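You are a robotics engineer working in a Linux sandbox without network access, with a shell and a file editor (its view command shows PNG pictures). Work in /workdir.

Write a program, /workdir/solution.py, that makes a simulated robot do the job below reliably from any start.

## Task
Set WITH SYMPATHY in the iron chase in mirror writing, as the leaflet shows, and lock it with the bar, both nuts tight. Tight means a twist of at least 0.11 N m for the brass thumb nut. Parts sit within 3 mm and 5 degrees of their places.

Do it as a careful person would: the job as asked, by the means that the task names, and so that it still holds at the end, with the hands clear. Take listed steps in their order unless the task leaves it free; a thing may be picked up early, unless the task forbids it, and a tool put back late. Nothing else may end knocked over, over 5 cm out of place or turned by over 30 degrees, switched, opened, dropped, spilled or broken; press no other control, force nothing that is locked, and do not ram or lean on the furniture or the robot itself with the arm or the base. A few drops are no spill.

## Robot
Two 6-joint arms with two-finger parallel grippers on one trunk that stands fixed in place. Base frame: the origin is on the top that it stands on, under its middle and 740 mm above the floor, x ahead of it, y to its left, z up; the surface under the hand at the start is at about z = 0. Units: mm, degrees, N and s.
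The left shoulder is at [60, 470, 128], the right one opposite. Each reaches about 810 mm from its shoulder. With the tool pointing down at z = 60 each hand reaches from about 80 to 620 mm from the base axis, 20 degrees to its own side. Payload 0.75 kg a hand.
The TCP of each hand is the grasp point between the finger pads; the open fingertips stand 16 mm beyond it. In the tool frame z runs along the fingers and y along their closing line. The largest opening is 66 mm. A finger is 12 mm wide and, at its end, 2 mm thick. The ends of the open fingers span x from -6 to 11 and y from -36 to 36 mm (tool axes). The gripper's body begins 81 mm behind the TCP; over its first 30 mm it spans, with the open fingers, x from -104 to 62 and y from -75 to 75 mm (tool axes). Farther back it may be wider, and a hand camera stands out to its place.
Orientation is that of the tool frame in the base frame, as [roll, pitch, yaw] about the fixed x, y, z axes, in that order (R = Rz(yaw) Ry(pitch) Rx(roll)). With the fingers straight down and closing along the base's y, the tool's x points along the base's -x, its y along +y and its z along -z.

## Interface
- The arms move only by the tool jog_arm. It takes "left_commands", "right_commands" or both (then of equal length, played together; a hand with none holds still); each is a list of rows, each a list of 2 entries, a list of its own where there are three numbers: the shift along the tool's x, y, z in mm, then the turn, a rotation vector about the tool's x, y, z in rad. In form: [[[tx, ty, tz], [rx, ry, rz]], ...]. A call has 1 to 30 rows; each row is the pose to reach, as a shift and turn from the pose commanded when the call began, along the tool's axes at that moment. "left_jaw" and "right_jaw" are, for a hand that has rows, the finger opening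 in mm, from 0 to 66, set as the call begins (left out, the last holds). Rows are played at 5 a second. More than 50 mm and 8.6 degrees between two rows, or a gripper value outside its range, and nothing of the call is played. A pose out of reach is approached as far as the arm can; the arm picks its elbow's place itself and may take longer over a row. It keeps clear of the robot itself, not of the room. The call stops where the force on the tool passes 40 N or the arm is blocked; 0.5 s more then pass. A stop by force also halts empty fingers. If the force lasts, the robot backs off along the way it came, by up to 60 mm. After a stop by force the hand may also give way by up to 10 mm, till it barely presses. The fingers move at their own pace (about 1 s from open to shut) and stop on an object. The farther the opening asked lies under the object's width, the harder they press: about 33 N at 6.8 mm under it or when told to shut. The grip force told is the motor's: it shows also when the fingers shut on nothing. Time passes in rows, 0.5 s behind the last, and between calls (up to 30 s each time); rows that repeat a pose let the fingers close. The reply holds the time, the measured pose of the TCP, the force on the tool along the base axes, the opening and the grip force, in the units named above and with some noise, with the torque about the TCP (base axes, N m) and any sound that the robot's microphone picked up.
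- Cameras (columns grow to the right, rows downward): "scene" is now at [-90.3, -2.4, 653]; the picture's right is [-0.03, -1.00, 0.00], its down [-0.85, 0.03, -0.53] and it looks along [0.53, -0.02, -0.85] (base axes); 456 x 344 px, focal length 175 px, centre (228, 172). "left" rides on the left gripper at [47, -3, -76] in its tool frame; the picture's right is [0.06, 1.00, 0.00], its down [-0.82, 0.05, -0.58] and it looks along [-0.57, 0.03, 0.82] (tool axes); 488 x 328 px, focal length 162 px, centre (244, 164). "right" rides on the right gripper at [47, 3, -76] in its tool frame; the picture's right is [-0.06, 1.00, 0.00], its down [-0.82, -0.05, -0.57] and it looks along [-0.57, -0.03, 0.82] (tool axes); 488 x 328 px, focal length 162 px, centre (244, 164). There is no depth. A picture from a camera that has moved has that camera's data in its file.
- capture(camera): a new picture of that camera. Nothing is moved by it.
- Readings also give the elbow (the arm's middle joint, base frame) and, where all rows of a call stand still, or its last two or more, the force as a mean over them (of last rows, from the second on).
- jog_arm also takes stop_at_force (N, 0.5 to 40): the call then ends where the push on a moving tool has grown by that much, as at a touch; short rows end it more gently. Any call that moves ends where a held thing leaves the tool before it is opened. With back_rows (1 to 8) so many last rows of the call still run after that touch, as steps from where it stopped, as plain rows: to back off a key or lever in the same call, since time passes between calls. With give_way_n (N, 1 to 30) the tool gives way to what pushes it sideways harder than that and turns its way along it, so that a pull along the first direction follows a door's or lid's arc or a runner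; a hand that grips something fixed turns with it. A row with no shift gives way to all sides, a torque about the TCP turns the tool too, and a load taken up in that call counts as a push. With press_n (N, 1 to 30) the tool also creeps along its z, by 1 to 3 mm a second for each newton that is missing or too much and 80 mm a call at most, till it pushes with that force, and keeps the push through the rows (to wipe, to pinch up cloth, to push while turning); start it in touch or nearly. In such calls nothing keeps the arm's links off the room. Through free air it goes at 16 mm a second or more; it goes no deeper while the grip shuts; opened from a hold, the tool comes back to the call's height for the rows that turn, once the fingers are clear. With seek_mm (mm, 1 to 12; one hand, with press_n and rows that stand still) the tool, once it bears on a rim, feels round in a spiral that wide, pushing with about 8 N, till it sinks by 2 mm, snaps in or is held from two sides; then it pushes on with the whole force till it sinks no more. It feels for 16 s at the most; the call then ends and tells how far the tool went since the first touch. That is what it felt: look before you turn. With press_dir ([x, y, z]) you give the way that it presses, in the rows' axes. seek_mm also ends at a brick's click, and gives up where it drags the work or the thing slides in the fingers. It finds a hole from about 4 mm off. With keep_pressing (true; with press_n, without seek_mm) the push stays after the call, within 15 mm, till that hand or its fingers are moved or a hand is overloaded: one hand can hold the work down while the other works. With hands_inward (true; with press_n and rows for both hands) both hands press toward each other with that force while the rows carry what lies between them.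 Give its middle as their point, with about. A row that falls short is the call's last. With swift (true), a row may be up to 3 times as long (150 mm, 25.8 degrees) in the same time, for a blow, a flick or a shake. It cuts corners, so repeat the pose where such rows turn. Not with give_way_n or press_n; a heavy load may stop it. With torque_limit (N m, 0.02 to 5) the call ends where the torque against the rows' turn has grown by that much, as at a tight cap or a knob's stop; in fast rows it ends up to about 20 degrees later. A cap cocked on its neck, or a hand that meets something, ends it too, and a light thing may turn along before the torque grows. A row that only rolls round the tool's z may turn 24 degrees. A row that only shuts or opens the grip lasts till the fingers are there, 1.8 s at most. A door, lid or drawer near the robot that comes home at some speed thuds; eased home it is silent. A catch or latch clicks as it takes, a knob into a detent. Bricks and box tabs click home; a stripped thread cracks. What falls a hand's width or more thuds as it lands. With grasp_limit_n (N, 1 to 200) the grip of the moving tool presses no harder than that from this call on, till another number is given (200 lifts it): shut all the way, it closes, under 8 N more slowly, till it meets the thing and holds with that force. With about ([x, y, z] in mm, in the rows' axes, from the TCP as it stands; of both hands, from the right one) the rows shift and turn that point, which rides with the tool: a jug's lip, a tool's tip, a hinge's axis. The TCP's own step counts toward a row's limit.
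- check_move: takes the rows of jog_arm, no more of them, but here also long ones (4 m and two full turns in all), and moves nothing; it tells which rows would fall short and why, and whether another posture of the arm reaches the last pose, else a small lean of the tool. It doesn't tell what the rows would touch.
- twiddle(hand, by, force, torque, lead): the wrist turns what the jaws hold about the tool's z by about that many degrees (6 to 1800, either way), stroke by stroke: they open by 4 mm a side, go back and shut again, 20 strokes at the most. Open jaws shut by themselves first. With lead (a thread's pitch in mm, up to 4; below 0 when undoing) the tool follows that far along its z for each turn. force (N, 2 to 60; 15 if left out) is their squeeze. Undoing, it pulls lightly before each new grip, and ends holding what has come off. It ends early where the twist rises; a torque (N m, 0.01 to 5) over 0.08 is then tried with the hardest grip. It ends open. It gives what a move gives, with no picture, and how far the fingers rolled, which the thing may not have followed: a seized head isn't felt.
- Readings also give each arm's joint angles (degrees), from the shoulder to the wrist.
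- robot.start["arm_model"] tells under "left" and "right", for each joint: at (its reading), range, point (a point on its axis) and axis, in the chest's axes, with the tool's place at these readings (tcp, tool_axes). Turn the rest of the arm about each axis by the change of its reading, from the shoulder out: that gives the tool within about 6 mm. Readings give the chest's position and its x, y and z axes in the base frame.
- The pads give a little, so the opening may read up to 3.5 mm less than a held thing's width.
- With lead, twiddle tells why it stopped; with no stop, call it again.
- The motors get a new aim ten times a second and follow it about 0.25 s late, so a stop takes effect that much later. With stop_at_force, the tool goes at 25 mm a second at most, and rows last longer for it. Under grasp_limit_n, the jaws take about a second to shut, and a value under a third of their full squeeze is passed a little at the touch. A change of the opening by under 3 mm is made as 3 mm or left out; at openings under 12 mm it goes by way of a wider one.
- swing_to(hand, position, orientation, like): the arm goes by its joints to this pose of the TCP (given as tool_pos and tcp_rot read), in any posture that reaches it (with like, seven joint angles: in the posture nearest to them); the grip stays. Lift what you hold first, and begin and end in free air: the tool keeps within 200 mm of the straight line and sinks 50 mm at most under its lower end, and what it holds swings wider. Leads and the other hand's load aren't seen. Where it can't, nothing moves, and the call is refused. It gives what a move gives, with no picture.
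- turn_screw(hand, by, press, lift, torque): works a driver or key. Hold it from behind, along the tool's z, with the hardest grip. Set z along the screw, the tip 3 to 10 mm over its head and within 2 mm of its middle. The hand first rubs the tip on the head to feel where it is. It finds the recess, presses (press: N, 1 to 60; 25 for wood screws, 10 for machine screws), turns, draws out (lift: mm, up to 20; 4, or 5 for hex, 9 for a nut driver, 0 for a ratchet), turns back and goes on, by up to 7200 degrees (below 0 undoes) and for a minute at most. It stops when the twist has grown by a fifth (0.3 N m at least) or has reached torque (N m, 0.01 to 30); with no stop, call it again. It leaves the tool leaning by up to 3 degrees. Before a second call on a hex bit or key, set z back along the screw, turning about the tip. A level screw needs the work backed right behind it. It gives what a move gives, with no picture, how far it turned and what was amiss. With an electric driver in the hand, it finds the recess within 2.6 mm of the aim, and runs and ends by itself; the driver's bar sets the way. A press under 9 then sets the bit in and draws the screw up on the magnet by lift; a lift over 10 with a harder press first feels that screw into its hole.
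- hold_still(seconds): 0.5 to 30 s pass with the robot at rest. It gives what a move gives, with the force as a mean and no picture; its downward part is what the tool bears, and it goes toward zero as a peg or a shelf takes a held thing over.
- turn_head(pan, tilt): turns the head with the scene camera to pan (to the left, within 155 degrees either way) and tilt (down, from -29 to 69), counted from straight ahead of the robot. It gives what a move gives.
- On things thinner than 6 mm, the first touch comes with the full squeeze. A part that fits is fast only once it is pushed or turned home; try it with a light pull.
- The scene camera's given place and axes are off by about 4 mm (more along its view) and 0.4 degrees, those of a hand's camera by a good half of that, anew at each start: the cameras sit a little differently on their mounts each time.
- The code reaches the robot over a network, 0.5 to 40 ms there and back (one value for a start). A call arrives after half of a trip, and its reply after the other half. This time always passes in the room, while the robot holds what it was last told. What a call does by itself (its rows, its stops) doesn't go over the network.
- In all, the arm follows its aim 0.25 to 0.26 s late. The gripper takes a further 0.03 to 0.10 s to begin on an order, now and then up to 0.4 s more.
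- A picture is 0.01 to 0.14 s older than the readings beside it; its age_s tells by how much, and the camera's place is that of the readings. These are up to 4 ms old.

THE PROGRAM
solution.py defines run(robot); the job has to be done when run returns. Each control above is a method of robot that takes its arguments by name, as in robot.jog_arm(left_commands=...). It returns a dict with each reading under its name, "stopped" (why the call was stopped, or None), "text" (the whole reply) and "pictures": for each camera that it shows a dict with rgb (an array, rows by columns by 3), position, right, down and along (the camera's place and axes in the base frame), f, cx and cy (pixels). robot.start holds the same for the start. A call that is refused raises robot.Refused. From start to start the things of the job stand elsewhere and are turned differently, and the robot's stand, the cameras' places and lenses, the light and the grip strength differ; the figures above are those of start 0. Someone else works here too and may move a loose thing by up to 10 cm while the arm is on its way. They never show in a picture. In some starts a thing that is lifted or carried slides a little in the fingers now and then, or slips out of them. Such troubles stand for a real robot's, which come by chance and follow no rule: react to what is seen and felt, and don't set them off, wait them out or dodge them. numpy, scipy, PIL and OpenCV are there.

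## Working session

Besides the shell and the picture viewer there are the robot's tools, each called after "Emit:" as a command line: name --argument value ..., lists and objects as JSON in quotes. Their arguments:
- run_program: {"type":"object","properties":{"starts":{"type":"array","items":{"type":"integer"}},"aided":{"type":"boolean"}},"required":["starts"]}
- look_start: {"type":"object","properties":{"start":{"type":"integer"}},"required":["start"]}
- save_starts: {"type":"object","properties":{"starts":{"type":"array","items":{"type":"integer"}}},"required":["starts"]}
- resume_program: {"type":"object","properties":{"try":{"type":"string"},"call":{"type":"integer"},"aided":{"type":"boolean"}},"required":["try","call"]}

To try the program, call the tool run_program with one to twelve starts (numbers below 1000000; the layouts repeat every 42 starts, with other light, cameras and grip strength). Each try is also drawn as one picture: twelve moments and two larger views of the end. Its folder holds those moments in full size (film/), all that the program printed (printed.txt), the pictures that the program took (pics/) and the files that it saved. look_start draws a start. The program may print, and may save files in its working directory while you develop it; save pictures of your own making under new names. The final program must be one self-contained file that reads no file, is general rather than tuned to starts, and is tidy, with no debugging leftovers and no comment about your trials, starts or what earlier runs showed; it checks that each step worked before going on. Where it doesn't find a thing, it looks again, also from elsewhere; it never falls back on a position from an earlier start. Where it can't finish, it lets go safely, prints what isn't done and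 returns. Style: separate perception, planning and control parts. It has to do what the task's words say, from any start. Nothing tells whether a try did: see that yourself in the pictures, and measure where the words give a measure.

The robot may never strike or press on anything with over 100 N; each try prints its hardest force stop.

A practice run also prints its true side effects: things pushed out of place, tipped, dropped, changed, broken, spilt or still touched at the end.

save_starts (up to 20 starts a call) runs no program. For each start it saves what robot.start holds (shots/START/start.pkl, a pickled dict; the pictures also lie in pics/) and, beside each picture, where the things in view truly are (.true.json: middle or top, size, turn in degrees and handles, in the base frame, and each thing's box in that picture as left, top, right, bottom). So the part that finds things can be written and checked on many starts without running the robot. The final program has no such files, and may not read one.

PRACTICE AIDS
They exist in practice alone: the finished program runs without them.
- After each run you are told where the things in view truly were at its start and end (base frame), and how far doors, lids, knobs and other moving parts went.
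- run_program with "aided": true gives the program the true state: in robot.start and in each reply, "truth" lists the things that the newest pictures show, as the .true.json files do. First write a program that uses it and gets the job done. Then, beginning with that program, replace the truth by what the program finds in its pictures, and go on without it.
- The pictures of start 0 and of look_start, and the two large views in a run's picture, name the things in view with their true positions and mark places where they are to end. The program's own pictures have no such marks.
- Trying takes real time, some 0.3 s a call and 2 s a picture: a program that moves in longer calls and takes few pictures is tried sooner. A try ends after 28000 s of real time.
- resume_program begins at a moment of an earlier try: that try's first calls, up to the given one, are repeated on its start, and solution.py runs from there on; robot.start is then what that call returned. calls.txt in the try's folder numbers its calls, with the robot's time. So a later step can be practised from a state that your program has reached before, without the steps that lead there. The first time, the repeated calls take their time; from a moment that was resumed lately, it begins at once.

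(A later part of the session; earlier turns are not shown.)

Emit:
run_program --starts '[3034,3036,3044,3045,3046,3047,3048,3049,3050,3051,3052,3053]' --aided true

```text
start 3034: the program ran to its end; ended at 1038 s after 792 calls; force stops 0; side effects: none; picture: runs/049_start3034/film.png
truly, at the start (base frame, mm): iron chase middle [297.0, 35.0, 26.0], turned -90.0 degrees; butterfly block middle [184.0, -175.0, 18.0], turned 129.0 degrees; letter w block middle [323.0, 469.0, 12.0], turned -116.0 degrees; letter i block middle [315.0, -120.0, 23.0], turned -84.0 degrees; letter t block middle [295.0, 307.0, 23.0], turned 153.0 degrees; letter h block middle [183.0, -338.0, 16.0], turned 89.0 degrees; butterfly block middle [310.0, 360.0, 23.0], turned -159.0 degrees; letter s block middle [245.0, 190.0, 23.0], turned -90.0 degrees; letter y block middle [299.0, -335.0, 23.0], turned -30.0 degrees; letter m block middle [395.0, 171.0, 23.0], turned 22.0 degrees; letter p block middle [187.0, -102.0, 18.0], turned -115.0 degrees; letter a block middle [244.0, 428.0, 23.0], turned -50.0 degrees; letter t block middle [343.0, -214.0, 23.0], turned -71.0 degrees; letter h block middle [333.0, 256.0, 23.0], turned 7.0 degrees; letter y block middle [250.0, -180.0, 23.0], turned -107.0 degrees; spacing strip middle [422.0, 333.0, 18.0], turned 132.0 degrees
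truly, at the end (base frame, mm): iron chase middle [297.0, 34.0, 26.0], turned -90.0 degrees; butterfly block middle [335.0, 98.0, 29.0], turned -90.0 degrees; letter w block middle [335.0, 7.0, 29.0], turned -90.0 degrees; letter i block middle [335.0, 28.0, 29.0], turned -90.0 degrees; letter t block middle [335.0, 43.0, 29.0], turned -90.0 degrees; letter h block middle [291.0, 87.0, 29.0], turned -90.0 degrees; butterfly block middle [335.0, -30.0, 29.0], turned -90.0 degrees; letter s block middle [291.0, -43.0, 29.0], turned -90.0 degrees; letter y block middle [291.0, -23.0, 29.0], turned -90.0 degrees; letter m block middle [291.0, 1.0, 29.0], turned -90.0 degrees; letter p block middle [291.0, 24.0, 29.0], turned -90.0 degrees; letter a block middle [291.0, 46.0, 29.0], turned -90.0 degrees; letter t block middle [291.0, 67.0, 29.0], turned -90.0 degrees; letter h block middle [335.0, 64.0, 29.0], turned -90.0 degrees; letter y block middle [291.0, 109.0, 29.0], turned -90.0 degrees; spacing strip middle [313.0, 34.0, 24.0], turned -90.0 degrees
Set and locked.

start 3036: the program ran to its end; ended at 1105 s after 866 calls; force stops 0; side effects: none; picture: runs/049_start3036/film.png
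truly, at the start (base frame, mm): iron chase middle [297.0, 35.0, 26.0], turned -90.0 degrees; butterfly block middle [182.0, 1.0, 18.0], turned -37.0 degrees; letter w block middle [284.0, 327.0, 23.0], turned -4.0 degrees; letter i block middle [450.0, 56.0, 23.0], turned 161.0 degrees; letter t block middle [410.0, 177.0, 23.0], turned 34.0 degrees; letter h block middle [168.0, -220.0, 12.0], turned 107.0 degrees; butterfly block middle [269.0, 467.0, 12.0], turned 15.0 degrees; letter s block middle [327.0, 309.0, 23.0], turned -29.0 degrees; letter y block middle [419.0, -343.0, 23.0], turned -42.0 degrees; letter m block middle [168.0, 195.0, 15.0], turned -76.0 degrees; letter p block middle [183.0, -53.0, 17.0], turned 72.0 degrees; letter a block middle [170.0, 349.0, 12.0], turned 68.0 degrees; letter t block middle [435.0, -282.0, 23.0], turned 134.0 degrees; letter h block middle [215.0, 295.0, 23.0], turned -133.0 degrees; letter y block middle [217.0, -140.0, 23.0], turned 55.0 degrees; spacing strip middle [400.0, 364.0, 18.0], turned -78.0 degrees
truly, at the end (base frame, mm): iron chase middle [298.0, 34.0, 26.0], turned -90.0 degrees; butterfly block middle [335.0, 97.0, 29.0], turned -90.0 degrees; letter w block middle [335.0, 7.0, 29.0], turned -90.0 degrees; letter i block middle [335.0, 27.0, 29.0], turned 90.0 degrees; letter t block middle [335.0, 43.0, 29.0], turned -90.0 degrees; letter h block middle [291.0, 87.0, 29.0], turned -90.0 degrees; butterfly block middle [335.0, -30.0, 29.0], turned -90.0 degrees; letter s block middle [291.0, -43.0, 29.0], turned -90.0 degrees; letter y block middle [291.0, -24.0, 29.0], turned -90.0 degrees; letter m block middle [291.0, 0.0, 29.0], turned -90.0 degrees; letter p block middle [291.0, 24.0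, 29.0], turned -90.0 degrees; letter a block middle [291.0, 45.0, 29.0], turned -90.0 degrees; letter t block middle [291.0, 66.0, 29.0], turned -90.0 degrees; letter h block middle [335.0, 63.0, 29.0], turned -90.0 degrees; letter y block middle [291.0, 108.0, 29.0], turned -90.0 degrees; spacing strip middle [313.0, 33.0, 24.0], turned 90.0 degrees
Set and locked.

start 3044: the program ran to its end; ended at 1101 s after 897 calls; force stops 0; side effects: none; picture: runs/049_start3044/film.png
truly, at the start (base frame, mm): iron chase middle [297.0, 35.0, 26.0], turned -90.0 degrees; butterfly block middle [178.0, -113.0, 17.0], turned -45.0 degrees; letter w block middle [166.0, 325.0, 15.0], turned -18.0 degrees; letter i block middle [448.0, -99.0, 23.0], turned -37.0 degrees; letter t block middle [321.0, 178.0, 23.0], turned 4.0 degrees; letter h block middle [165.0, -208.0, 12.0], turned 61.0 degrees; butterfly block middle [278.0, 386.0, 23.0], turned -171.0 degrees; letter s block middle [317.0, 306.0, 23.0], turned 43.0 degrees; letter y block middle [319.0, -347.0, 23.0], turned -81.0 degrees; letter m block middle [370.0, 237.0, 23.0], turned 16.0 degrees; letter p block middle [161.0, 26.0, 12.0], turned 154.0 degrees; letter a block middle [183.0, 455.0, 12.0], turned 8.0 degrees; letter t block middle [416.0, -235.0, 23.0], turned -123.0 degrees; letter h block middle [215.0, 193.0, 23.0], turned -54.0 degrees; letter y block middle [226.0, -341.0, 23.0], turned -153.0 degrees; spacing strip middle [473.0, 296.0, 18.0], turned 8.0 degrees
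truly, at the end (base frame, mm): iron chase middle [298.0, 34.0, 26.0], turned -90.0 degrees; butterfly block middle [336.0, 97.0, 29.0], turned -90.0 degrees; letter w block middle [336.0, 7.0, 29.0], turned -90.0 degrees; letter i block middle [336.0, 28.0, 29.0], turned 90.0 degrees; letter t block middle [336.0, 43.0, 29.0], turned -90.0 degrees; letter h block middle [292.0, 87.0, 29.0], turned -90.0 degrees; butterfly block middle [336.0, -30.0, 29.0], turned -90.0 degrees; letter s block middle [292.0, -43.0, 29.0], turned -90.0 degrees; letter y block middle [292.0, -23.0, 29.0], turned -90.0 degrees; letter m block middle [292.0, 1.0, 29.0], turned -90.0 degrees; letter p block middle [292.0, 24.0, 29.0], turned -90.0 degrees; letter a block middle [292.0, 46.0, 29.0], turned -90.0 degrees; letter t block middle [292.0, 67.0, 29.0], turned -90.0 degrees; letter h block middle [336.0, 64.0, 29.0], turned -90.0 degrees; letter y block middle [292.0, 109.0, 29.0], turned -90.0 degrees; spacing strip middle [314.0, 34.0, 24.0], turned 90.0 degrees
Set and locked.

start 3045: the program ran to its end; ended at 1049 s after 837 calls; force stops 0; side effects: none; picture: runs/049_start3045/film.png
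truly, at the start (base frame, mm): iron chase middle [297.0, 135.0, 26.0], turned -90.0 degrees; butterfly block middle [173.0, 140.0, 12.0], turned -92.0 degrees; letter w block middle [202.0, 425.0, 23.0], turned -108.0 degrees; letter i block middle [464.0, 199.0, 23.0], turned -51.0 degrees; letter t block middle [171.0, 248.0, 15.0], turned 89.0 degrees; letter h block middle [156.0, -254.0, 12.0], turned 69.0 degrees; butterfly block middle [242.0, 501.0, 23.0], turned -122.0 degrees; letter s block middle [289.0, 305.0, 23.0], turned 3.0 degrees; letter y block middle [463.0, -95.0, 23.0], turned 16.0 degrees; letter m block middle [290.0, 404.0, 23.0], turned 6.0 degrees; letter p block middle [224.0, -251.0, 23.0], turned 86.0 degrees; letter a block middle [181.0, 521.0, 16.0], turned 78.0 degrees; letter t block middle [438.0, -163.0, 23.0], turned -65.0 degrees; letter h block middle [245.0, 357.0, 23.0], turned -82.0 degrees; letter y block middle [182.0, -155.0, 12.0], turned -27.0 degrees; spacing strip middle [452.0, 476.0, 18.0], turned 165.0 degrees
truly, at the end (base frame, mm): iron chase middle [297.0, 135.0, 26.0], turned -90.0 degrees; butterfly block middle [335.0, 198.0, 29.0], turned -90.0 degrees; letter w block middle [334.0, 108.0, 29.0], turned -90.0 degrees; letter i block middle [334.0, 128.0, 29.0], turned 90.0 degrees; letter t block middle [291.0, 168.0, 29.0], turned -90.0 degrees; letter h block middle [291.0, 188.0, 29.0], turned -90.0 degrees; butterfly block middle [334.0, 71.0, 29.0], turned -90.0 degrees; letter s block middle [290.0, 58.0, 29.0], turned -90.0 degrees; letter y block middle [291.0, 210.0, 29.0], turned -90.0 degrees; letter m block middle [290.0, 102.0, 29.0], turned -90.0 degrees; letter p block middle [290.0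, 125.0, 29.0], turned -90.0 degrees; letter a block middle [290.0, 147.0, 29.0], turned -90.0 degrees; letter t block middle [334.0, 144.0, 29.0], turned -90.0 degrees; letter h block middle [335.0, 164.0, 29.0], turned -90.0 degrees; letter y block middle [290.0, 78.0, 29.0], turned -90.0 degrees; spacing strip middle [312.0, 135.0, 24.0], turned -90.0 degrees
Set and locked.

start 3046: the program ran to its end; ended at 1057 s after 871 calls; force stops 0; side effects: none; picture: runs/049_start3046/film.png
truly, at the start (base frame, mm): iron chase middle [297.0, 235.0, 26.0], turned -90.0 degrees; butterfly block middle [206.0, -29.0, 23.0], turned 137.0 degrees; letter w block middle [318.0, 651.0, 17.0], turned 0.0 degrees; letter i block middle [285.0, 76.0, 23.0], turned 15.0 degrees; letter t block middle [337.0, 430.0, 23.0], turned 169.0 degrees; letter h block middle [176.0, 169.0, 12.0], turned 168.0 degrees; butterfly block middle [184.0, 659.0, 12.0], turned -116.0 degrees; letter s block middle [380.0, 438.0, 23.0], turned 168.0 degrees; letter y block middle [427.0, -9.0, 23.0], turned -51.0 degrees; letter m block middle [313.0, 504.0, 23.0], turned -109.0 degrees; letter p block middle [218.0, 69.0, 23.0], turned 37.0 degrees; letter a block middle [228.0, 604.0, 23.0], turned -1.0 degrees; letter t block middle [436.0, -75.0, 23.0], turned -147.0 degrees; letter h block middle [214.0, 430.0, 23.0], turned -43.0 degrees; letter y block middle [156.0, 43.0, 12.0], turned -82.0 degrees; spacing strip middle [432.0, 517.0, 18.0], turned -25.0 degrees
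truly, at the end (base frame, mm): iron chase middle [298.0, 234.0, 26.0], turned -90.0 degrees; butterfly block middle [336.0, 297.0, 29.0], turned -90.0 degrees; letter w block middle [336.0, 207.0, 29.0], turned -90.0 degrees; letter i block middle [336.0, 227.0, 29.0], turned 90.0 degrees; letter t block middle [336.0, 243.0, 29.0], turned -90.0 degrees; letter h block middle [336.0, 263.0, 29.0], turned -90.0 degrees; butterfly block middle [336.0, 170.0, 29.0], turned -90.0 degrees; letter s block middle [292.0, 157.0, 29.0], turned -90.0 degrees; letter y block middle [292.0, 176.0, 29.0], turned -90.0 degrees; letter m block middle [292.0, 200.0, 29.0], turned -90.0 degrees; letter p block middle [292.0, 224.0, 29.0], turned -90.0 degrees; letter a block middle [292.0, 245.0, 29.0], turned -90.0 degrees; letter t block middle [292.0, 266.0, 29.0], turned -90.0 degrees; letter h block middle [292.0, 287.0, 29.0], turned -90.0 degrees; letter y block middle [292.0, 308.0, 29.0], turned -90.0 degrees; spacing strip middle [314.0, 233.0, 24.0], turned 90.0 degrees
Set and locked.

start 3047: the program ran to its end; ended at 1003 s after 771 calls; force stops 0; side effects: none; picture: runs/049_start3047/film.png
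truly, at the start (base frame, mm): iron chase middle [298.0, 35.0, 26.0], turned -90.0 degrees; butterfly block middle [214.0, -201.0, 23.0], turned -86.0 degrees; letter w block middle [344.0, 456.0, 16.0], turned -110.0 degrees; letter i block middle [450.0, 43.0, 23.0], turned 3.0 degrees; letter t block middle [271.0, 185.0, 23.0], turned 177.0 degrees; letter h block middle [170.0, -150.0, 11.0], turned -77.0 degrees; butterfly block middle [307.0, 366.0, 23.0], turned -138.0 degrees; letter s block middle [220.0, 286.0, 23.0], turned -4.0 degrees; letter y block middle [332.0, -332.0, 23.0], turned 104.0 degrees; letter m block middle [351.0, 233.0, 23.0], turned 4.0 degrees; letter p block middle [145.0, -298.0, 12.0], turned 52.0 degrees; letter a block middle [147.0, 356.0, 12.0], turned 162.0 degrees; letter t block middle [466.0, -208.0, 23.0], turned -34.0 degrees; letter h block middle [372.0, 167.0, 23.0], turned 86.0 degrees; letter y block middle [201.0, -347.0, 23.0], turned 149.0 degrees; spacing strip middle [440.0, 400.0, 18.0], turned -128.0 degrees
truly, at the end (base frame, mm): iron chase middle [298.0, 35.0, 26.0], turned -90.0 degrees; butterfly block middle [335.0, -29.0, 29.0], turned -90.0 degrees; letter w block middle [335.0, 7.0, 29.0], turned -90.0 degrees; letter i block middle [335.0, 28.0, 29.0], turned -90.0 degrees; letter t block middle [335.0, 43.0, 29.0], turned -90.0 degrees; letter h block middle [291.0, 88.0, 29.0], turned -90.0 degrees; butterfly block middle [335.0, 97.0, 29.0], turned -90.0 degrees; letter s block middle [291.0, -43.0, 29.0], turned -90.0 degrees; letter y block middle [291.0, -23.0, 29.0], turned -90.0 degrees; letter m block middle [291.0, 1.0, 29.0], turned -90.0 degrees; letter p block middle [291.0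, 25.0, 29.0], turned -91.0 degrees; letter a block middle [291.0, 47.0, 29.0], turned -90.0 degrees; letter t block middle [291.0, 68.0, 29.0], turned -90.0 degrees; letter h block middle [335.0, 64.0, 29.0], turned -90.0 degrees; letter y block middle [291.0, 110.0, 29.0], turned -90.0 degrees; spacing strip middle [313.0, 34.0, 24.0], turned -90.0 degrees
Set and locked.

start 3048: the program ran to its end; ended at 988 s after 794 calls; force stops 0; side effects: none; picture: runs/049_start3048/film.png
truly, at the start (base frame, mm): iron chase middle [297.0, 135.0, 26.0], turned -90.0 degrees; butterfly block middle [168.0, 80.0, 12.0], turned 107.0 degrees; letter w block middle [319.0, 463.0, 23.0], turned 160.0 degrees; letter i block middle [388.0, -4.0, 23.0], turned 123.0 degrees; letter t block middle [320.0, 365.0, 23.0], turned 26.0 degrees; letter h block middle [277.0, -251.0, 23.0], turned -90.0 degrees; butterfly block middle [204.0, 562.0, 12.0], turned 109.0 degrees; letter s block middle [213.0, 286.0, 23.0], turned -44.0 degrees; letter y block middle [365.0, -282.0, 17.0], turned 164.0 degrees; letter m block middle [226.0, 339.0, 23.0], turned -177.0 degrees; letter p block middle [172.0, -39.0, 12.0], turned 62.0 degrees; letter a block middle [261.0, 519.0, 23.0], turned -66.0 degrees; letter t block middle [349.0, -196.0, 23.0], turned -100.0 degrees; letter h block middle [436.0, 313.0, 23.0], turned 96.0 degrees; letter y block middle [179.0, -217.0, 12.0], turned 53.0 degrees; spacing strip middle [423.0, 444.0, 18.0], turned -137.0 degrees
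truly, at the end (base frame, mm): iron chase middle [298.0, 135.0, 26.0], turned -90.0 degrees; butterfly block middle [335.0, 70.0, 29.0], turned -90.0 degrees; letter w block middle [335.0, 107.0, 29.0], turned -90.0 degrees; letter i block middle [335.0, 128.0, 29.0], turned 90.0 degrees; letter t block middle [335.0, 143.0, 29.0], turned -90.0 degrees; letter h block middle [291.0, 188.0, 29.0], turned -90.0 degrees; butterfly block middle [335.0, 197.0, 29.0], turned -90.0 degrees; letter s block middle [291.0, 57.0, 29.0], turned -90.0 degrees; letter y block middle [291.0, 209.0, 29.0], turned -90.0 degrees; letter m block middle [291.0, 101.0, 29.0], turned -90.0 degrees; letter p block middle [291.0, 125.0, 29.0], turned -90.0 degrees; letter a block middle [291.0, 146.0, 29.0], turned -90.0 degrees; letter t block middle [291.0, 167.0, 29.0], turned -90.0 degrees; letter h block middle [335.0, 164.0, 29.0], turned -90.0 degrees; letter y block middle [291.0, 77.0, 29.0], turned -90.0 degrees; spacing strip middle [313.0, 134.0, 24.0], turned -90.0 degrees
Set and locked.

start 3049: the program ran to its end; ended at 970 s after 742 calls; force stops 0; side effects: none; picture: runs/049_start3049/film.png
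truly, at the start (base frame, mm): iron chase middle [288.0, 34.0, 26.0], turned 90.0 degrees; butterfly block middle [178.0, -181.0, 12.0], turned 84.0 degrees; letter w block middle [146.0, 333.0, 12.0], turned 123.0 degrees; letter i block middle [416.0, -162.0, 23.0], turned 176.0 degrees; letter t block middle [426.0, 234.0, 23.0], turned 14.0 degrees; letter h block middle [232.0, -354.0, 23.0], turned 57.0 degrees; butterfly block middle [302.0, 353.0, 23.0], turned -2.0 degrees; letter s block middle [249.0, 173.0, 23.0], turned 104.0 degrees; letter y block middle [454.0, -212.0, 23.0], turned -12.0 degrees; letter m block middle [246.0, 290.0, 23.0], turned 7.0 degrees; letter p block middle [162.0, -36.0, 12.0], turned 150.0 degrees; letter a block middle [242.0, 425.0, 23.0], turned -103.0 degrees; letter t block middle [346.0, -250.0, 23.0], turned 85.0 degrees; letter h block middle [205.0, 231.0, 23.0], turned -51.0 degrees; letter y block middle [172.0, -254.0, 12.0], turned 6.0 degrees; spacing strip middle [397.0, 375.0, 18.0], turned -88.0 degrees
truly, at the end (base frame, mm): iron chase middle [287.0, 34.0, 26.0], turned 90.0 degrees; butterfly block middle [250.0, -29.0, 29.0], turned 90.0 degrees; letter w block middle [250.0, 61.0, 29.0], turned 90.0 degrees; letter i block middle [250.0, 41.0, 29.0], turned -90.0 degrees; letter t block middle [250.0, 25.0, 29.0], turned 90.0 degrees; letter h block middle [294.0, -20.0, 29.0], turned 89.0 degrees; butterfly block middle [250.0, 98.0, 29.0], turned 90.0 degrees; letter s block middle [294.0, 111.0, 29.0], turned 90.0 degrees; letter y block middle [294.0, 92.0, 29.0], turned 90.0 degrees; letter m block middle [294.0, 68.0, 29.0], turned 90.0 degrees; letter p block middle [294.0, 44.0, 29.0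], turned 90.0 degrees; letter a block middle [294.0, 22.0, 29.0], turned 89.0 degrees; letter t block middle [294.0, 1.0, 29.0], turned 89.0 degrees; letter h block middle [250.0, 5.0, 29.0], turned 90.0 degrees; letter y block middle [294.0, -41.0, 29.0], turned 89.0 degrees; spacing strip middle [272.0, 35.0, 24.0], turned 90.0 degrees
Set and locked.

start 3050: the program ran to its end; ended at 1011 s after 837 calls; force stops 0; side effects: none; picture: runs/049_start3050/film.png
truly, at the start (base frame, mm): iron chase middle [297.0, 235.0, 26.0], turned -90.0 degrees; butterfly block middle [186.0, 137.0, 19.0], turned -124.0 degrees; letter w block middle [271.0, 521.0, 23.0], turned 139.0 degrees; letter i block middle [431.0, 37.0, 23.0], turned 124.0 degrees; letter t block middle [314.0, 468.0, 23.0], turned 159.0 degrees; letter h block middle [151.0, -32.0, 12.0], turned 28.0 degrees; butterfly block middle [286.0, 662.0, 12.0], turned 76.0 degrees; letter s block middle [377.0, 408.0, 23.0], turned 61.0 degrees; letter y block middle [406.0, -153.0, 23.0], turned 137.0 degrees; letter m block middle [213.0, 491.0, 23.0], turned -109.0 degrees; letter p block middle [164.0, -119.0, 12.0], turned -29.0 degrees; letter a block middle [178.0, 591.0, 12.0], turned 139.0 degrees; letter t block middle [301.0, -38.0, 23.0], turned 25.0 degrees; letter h block middle [434.0, 427.0, 23.0], turned -53.0 degrees; letter y block middle [279.0, -134.0, 23.0], turned 63.0 degrees; spacing strip middle [421.0, 605.0, 18.0], turned -40.0 degrees
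truly, at the end (base frame, mm): iron chase middle [298.0, 234.0, 26.0], turned -90.0 degrees; butterfly block middle [335.0, 297.0, 29.0], turned -90.0 degrees; letter w block middle [335.0, 207.0, 29.0], turned -90.0 degrees; letter i block middle [335.0, 228.0, 29.0], turned 90.0 degrees; letter t block middle [335.0, 243.0, 29.0], turned -90.0 degrees; letter h block middle [291.0, 287.0, 29.0], turned -90.0 degrees; butterfly block middle [335.0, 170.0, 29.0], turned -90.0 degrees; letter s block middle [291.0, 157.0, 29.0], turned -90.0 degrees; letter y block middle [291.0, 309.0, 29.0], turned -90.0 degrees; letter m block middle [291.0, 201.0, 29.0], turned -90.0 degrees; letter p block middle [291.0, 224.0, 29.0], turned -90.0 degrees; letter a block middle [291.0, 246.0, 29.0], turned -90.0 degrees; letter t block middle [291.0, 267.0, 29.0], turned -90.0 degrees; letter h block middle [335.0, 264.0, 29.0], turned -90.0 degrees; letter y block middle [291.0, 177.0, 29.0], turned -90.0 degrees; spacing strip middle [313.0, 234.0, 24.0], turned 90.0 degrees
Set and locked.

start 3051: the program ran to its end; ended at 1071 s after 967 calls; force stops 0; side effects: none; picture: runs/049_start3051/film.png
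truly, at the start (base frame, mm): iron chase middle [297.0, 35.0, 26.0], turned -90.0 degrees; butterfly block middle [182.0, -129.0, 18.0], turned -170.0 degrees; letter w block middle [283.0, 324.0, 23.0], turned 111.0 degrees; letter i block middle [459.0, -86.0, 23.0], turned -147.0 degrees; letter t block middle [438.0, 306.0, 23.0], turned -123.0 degrees; letter h block middle [149.0, -324.0, 12.0], turned 177.0 degrees; butterfly block middle [169.0, 378.0, 12.0], turned -87.0 degrees; letter s block middle [375.0, 176.0, 23.0], turned -102.0 degrees; letter y block middle [299.0, -317.0, 23.0], turned -51.0 degrees; letter m block middle [295.0, 245.0, 23.0], turned -105.0 degrees; letter p block middle [189.0, -392.0, 10.0], turned 121.0 degrees; letter a block middle [268.0, 448.0, 18.0], turned 51.0 degrees; letter t block middle [458.0, -218.0, 23.0], turned 5.0 degrees; letter h block middle [216.0, 274.0, 23.0], turned 1.0 degrees; letter y block middle [148.0, -199.0, 12.0], turned 104.0 degrees; spacing strip middle [385.0, 325.0, 18.0], turned -90.0 degrees
truly, at the end (base frame, mm): iron chase middle [296.0, 36.0, 26.0], turned -91.0 degrees; butterfly block middle [332.0, -28.0, 29.0], turned -91.0 degrees; letter w block middle [333.0, 8.0, 29.0], turned -91.0 degrees; letter i block middle [333.0, 29.0, 29.0], turned -91.0 degrees; letter t block middle [334.0, 44.0, 29.0], turned -91.0 degrees; letter h block middle [290.0, 90.0, 29.0], turned -91.0 degrees; butterfly block middle [335.0, 99.0, 29.0], turned -91.0 degrees; letter s block middle [288.0, -41.0, 29.0], turned -91.0 degrees; letter y block middle [288.0, -21.0, 29.0], turned -91.0 degrees; letter m block middle [289.0, 3.0, 29.0], turned -91.0 degrees; letter p block middle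 [289.0, 27.0, 29.0], turned -91.0 degrees; letter a block middle [290.0, 48.0, 29.0], turned -91.0 degrees; letter t block middle [290.0, 69.0, 29.0], turned -91.0 degrees; letter h block middle [334.0, 65.0, 29.0], turned -91.0 degrees; letter y block middle [291.0, 111.0, 29.0], turned -91.0 degrees; spacing strip middle [311.0, 36.0, 24.0], turned 89.0 degrees
Set and locked.

start 3052: the program ran to its end; ended at 890 s after 821 calls; force stops 0; side effects: none; picture: runs/049_start3052/film.png
truly, at the start (base frame, mm): iron chase middle [297.0, 135.0, 26.0], turned -90.0 degrees; butterfly block middle [215.0, -226.0, 23.0], turned 1.0 degrees; letter w block middle [245.0, 424.0, 23.0], turned -91.0 degrees; letter i block middle [292.0, -46.0, 23.0], turned 72.0 degrees; letter t block middle [355.0, 365.0, 23.0], turned -167.0 degrees; letter h block middle [230.0, -91.0, 23.0], turned -89.0 degrees; butterfly block middle [265.0, 550.0, 17.0], turned -177.0 degrees; letter s block middle [263.0, 317.0, 23.0], turned 110.0 degrees; letter y block middle [434.0, -182.0, 23.0], turned 124.0 degrees; letter m block middle [433.0, 295.0, 23.0], turned -161.0 degrees; letter p block middle [154.0, 101.0, 12.0], turned 113.0 degrees; letter a block middle [197.0, 546.0, 12.0], turned 107.0 degrees; letter t block middle [315.0, -87.0, 23.0], turned -89.0 degrees; letter h block middle [255.0, 379.0, 23.0], turned 6.0 degrees; letter y block middle [147.0, 41.0, 12.0], turned -144.0 degrees; spacing strip middle [392.0, 459.0, 18.0], turned -163.0 degrees
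truly, at the end (base frame, mm): iron chase middle [298.0, 135.0, 26.0], turned -90.0 degrees; butterfly block middle [335.0, 197.0, 29.0], turned -90.0 degrees; letter w block middle [335.0, 108.0, 29.0], turned -90.0 degrees; letter i block middle [335.0, 128.0, 29.0], turned 90.0 degrees; letter t block middle [335.0, 144.0, 29.0], turned -90.0 degrees; letter h block middle [291.0, 188.0, 29.0], turned -90.0 degrees; butterfly block middle [335.0, 71.0, 29.0], turned -90.0 degrees; letter s block middle [291.0, 58.0, 29.0], turned -90.0 degrees; letter y block middle [291.0, 77.0, 29.0], turned -90.0 degrees; letter m block middle [291.0, 101.0, 29.0], turned -90.0 degrees; letter p block middle [291.0, 125.0, 29.0], turned -90.0 degrees; letter a block middle [291.0, 147.0, 29.0], turned -90.0 degrees; letter t block middle [291.0, 168.0, 29.0], turned -90.0 degrees; letter h block middle [335.0, 164.0, 29.0], turned -90.0 degrees; letter y block middle [291.0, 210.0, 29.0], turned -90.0 degrees; spacing strip middle [313.0, 134.0, 24.0], turned -90.0 degrees
Set and locked.

start 3053: the program ran to its end; ended at 1015 s after 792 calls; force stops 0; side effects: none; picture: runs/049_start3053/film.png
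truly, at the start (base frame, mm): iron chase middle [298.0, -65.0, 26.0], turned -90.0 degrees; butterfly block middle [147.0, -176.0, 12.0], turned -43.0 degrees; letter w block middle [168.0, 219.0, 12.0], turned -123.0 degrees; letter i block middle [441.0, -255.0, 23.0], turned 44.0 degrees; letter t block middle [395.0, 115.0, 23.0], turned 57.0 degrees; letter h block middle [170.0, -329.0, 12.0], turned -152.0 degrees; butterfly block middle [281.0, 326.0, 23.0], turned -96.0 degrees; letter s block middle [426.0, 174.0, 23.0], turned 123.0 degrees; letter y block middle [316.0, -378.0, 23.0], turned -80.0 degrees; letter m block middle [347.0, 171.0, 23.0], turned -172.0 degrees; letter p block middle [182.0, -52.0, 12.0], turned 152.0 degrees; letter a block middle [232.0, 247.0, 23.0], turned -107.0 degrees; letter t block middle [315.0, -287.0, 23.0], turned -89.0 degrees; letter h block middle [214.0, 165.0, 23.0], turned -174.0 degrees; letter y block middle [155.0, -238.0, 12.0], turned -150.0 degrees; spacing strip middle [465.0, 258.0, 18.0], turned -10.0 degrees
truly, at the end (base frame, mm): iron chase middle [298.0, -65.0, 26.0], turned -90.0 degrees; butterfly block middle [335.0, -129.0, 29.0], turned -90.0 degrees; letter w block middle [335.0, -92.0, 29.0], turned -90.0 degrees; letter i block middle [335.0, -72.0, 29.0], turned -90.0 degrees; letter t block middle [291.0, -33.0, 29.0], turned -90.0 degrees; letter h block middle [291.0, -12.0, 29.0], turned -90.0 degrees; butterfly block middle [335.0, -2.0, 29.0], turned -90.0 degrees; letter s block middle [291.0, -142.0, 29.0], turned -90.0 degrees; letter y block middle [291.0, -123.0, 29.0], turned -90.0 degrees; letter m block middle [291.0, -99.0, 29.0], turned -90.0 degrees; letter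 p block middle [291.0, -75.0, 29.0], turned -90.0 degrees; letter a block middle [291.0, -54.0, 29.0], turned -90.0 degrees; letter t block middle [335.0, -56.0, 29.0], turned -90.0 degrees; letter h block middle [335.0, -35.0, 29.0], turned -90.0 degrees; letter y block middle [291.0, 11.0, 29.0], turned -90.0 degrees; spacing strip middle [269.0, -64.0, 24.0], turned 90.0 degrees
Set and locked.
```

```bash
cd /workdir && ls src tmp/src_049 && diff -r src tmp/src_049 && echo same && wc -l src/*
```

```text
src:
10_geometry.py
20_shapes.py
30_camera.py
40_parts.py
50_chain.py
60_plan.py
70_arm.py
80_job.py

tmp/src_049:
10_geometry.py
20_shapes.py
30_camera.py
40_parts.py
50_chain.py
60_plan.py
70_arm.py
80_job.py
same
    96 src/10_geometry.py
   277 src/20_shapes.py
   342 src/30_camera.py
   506 src/40_parts.py
    63 src/50_chain.py
   337 src/60_plan.py
   200 src/70_arm.py
   755 src/80_job.py
  2576 total
```

```bash
cd /workdir && cat dev/build.sh && cat dev/ov.sh && dev/ov.sh 49 2>&1 | cut -c1-220 | head -150
```

```text
#!/bin/bash
# build.sh [extra python line] : dev build; build.sh final : tidy build
cd /workdir
cat src/*.py dev/devhead.py > dev/sol.py
if [ "$1" = final ]; then cat src/*.py | grep -v '#dev$' > solution.py
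elif [ -f "$1" ]; then cat dev/sol.py "$1" > solution.py
else (cat dev/sol.py; echo "$1") > solution.py; fi
python3 -c "import ast;ast.parse(open('solution.py').read())"; python3 -m pyflakes solution.py 2>/dev/null | head
#!/bin/bash
# ov.sh run : per-start overview
for d in /workdir/runs/$(printf %03d $1)_start*; do
awk -v s=${d##*start} '/^move/{m++; if($0!~/direct/)r++} /^HOME/{h=$2; t=$(NF-2); c=$NF} /^TROUBLE/{sub(/^TROUBLE /,""); T[substr($0,1,48)]++} /^search/{S=S" "$2} /^study/{st++} /^mend/{M=M" "substr($0,6)} /  close/{cl++} /  peck/{p++} END{printf "%s L%d home=%s t=%d cpu=%d moves=%d relays=%d studies=%d close=%d pecks=%d mend%s search[%s]",s,s%42,h,t,c,m,r,st,cl,p,M,S; for(k in T) printf " | %dx %s",T[k],k; print ""}' $d/dev.txt; done
3034 L10 home=18 t=1021 cpu=34 moves=23 relays=3 studies=0 close=0 pecks=3 mend [] [] search[] | 1x the P met something on its way
3036 L12 home=18 t=1094 cpu=39 moves=27 relays=7 studies=1 close=0 pecks=6 mend [] [] search[ S nut] | 1x the left arm was stopped: stopped in row 2 (left | 1x the left arm was stopped: stopped in row 6 (left
3044 L20 home=18 t=1090 cpu=41 moves=24 relays=4 studies=6 close=0 pecks=5 mend [] [] [] search[ W] | 1x the W met something on its way | 1x the W was not where it had been seen
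3045 L21 home=18 t=1039 cpu=36 moves=27 relays=7 studies=1 close=0 pecks=3 mend [] [] search[ bar] | 1x the left arm was stopped: stopped in row 8 (left
3046 L22 home=18 t=1047 cpu=35 moves=25 relays=3 studies=0 close=0 pecks=6 mend [] [] [] search[ S] | 1x the S was not where it had been seen | 1x the left arm was stopped: stopped in row 4 (left | 1x the left arm was st
3047 L23 home=18 t=992 cpu=45 moves=21 relays=2 studies=3 close=0 pecks=4 mend [] search[]
3048 L24 home=18 t=977 cpu=33 moves=23 relays=2 studies=0 close=0 pecks=6 mend [] search[ strip] | 1x the grip on the strip failed | 1x the strip was not where it had been seen
3049 L25 home=18 t=957 cpu=33 moves=23 relays=2 studies=0 close=0 pecks=3 mend [] [] search[ Y nut] | 1x the nut was not where it had been seen | 1x the right arm was stopped: stopped in row 9 (rig
3050 L26 home=18 t=991 cpu=35 moves=23 relays=3 studies=3 close=0 pecks=3 mend [] search[ H] | 1x the H was not where it had been seen | 1x the left arm was stopped: stopped in row 7 (left | 1x the strip does not lie fla
3051 L27 home=18 t=1061 cpu=41 moves=30 relays=8 studies=2 close=0 pecks=3 mend [] [] search[ H A] | 1x the H was not where it had been seen | 1x the left arm was stopped: stopped in row 7 (left | 1x the grip on the H fa
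3052 L28 home=18 t=880 cpu=35 moves=21 relays=2 studies=1 close=0 pecks=3 mend [] search[]
3053 L29 home=18 t=1005 cpu=36 moves=23 relays=3 studies=1 close=0 pecks=5 mend [] [] search[]
```

```bash
cd /workdir && dev/build.sh final; python3 dev/unused.py; grep -c '#dev' solution.py; awk 'length>120' solution.py | wc -l; wc solution.py; md5sum solution.py; grep -n -i -E 'open\(|pickle|truth|start [0-9]|trial|earlier run|import ' solution.py | head -30; grep -n 'print(' solution.py
```

```text
unused import numpy
undefined set()
0
0
  2528  16380 134707 solution.py
6644ee4f11fb9979c7ea2426633a115d  solution.py
6:import collections
7:import contextlib
8:import copy
9:import functools
10:import itertools
12:import cv2
13:import numpy as np
14:from scipy import ndimage
15:from scipy.spatial.transform import Rotation
2518:        print(f'Nothing is set: {trouble}.')
2525:        print(f'Stopped: {error}.')
2528:    print('Not in place: ' + ', '.join(SLOTS[index].shape.name for index in undone) if undone else 'Set and locked.')
```

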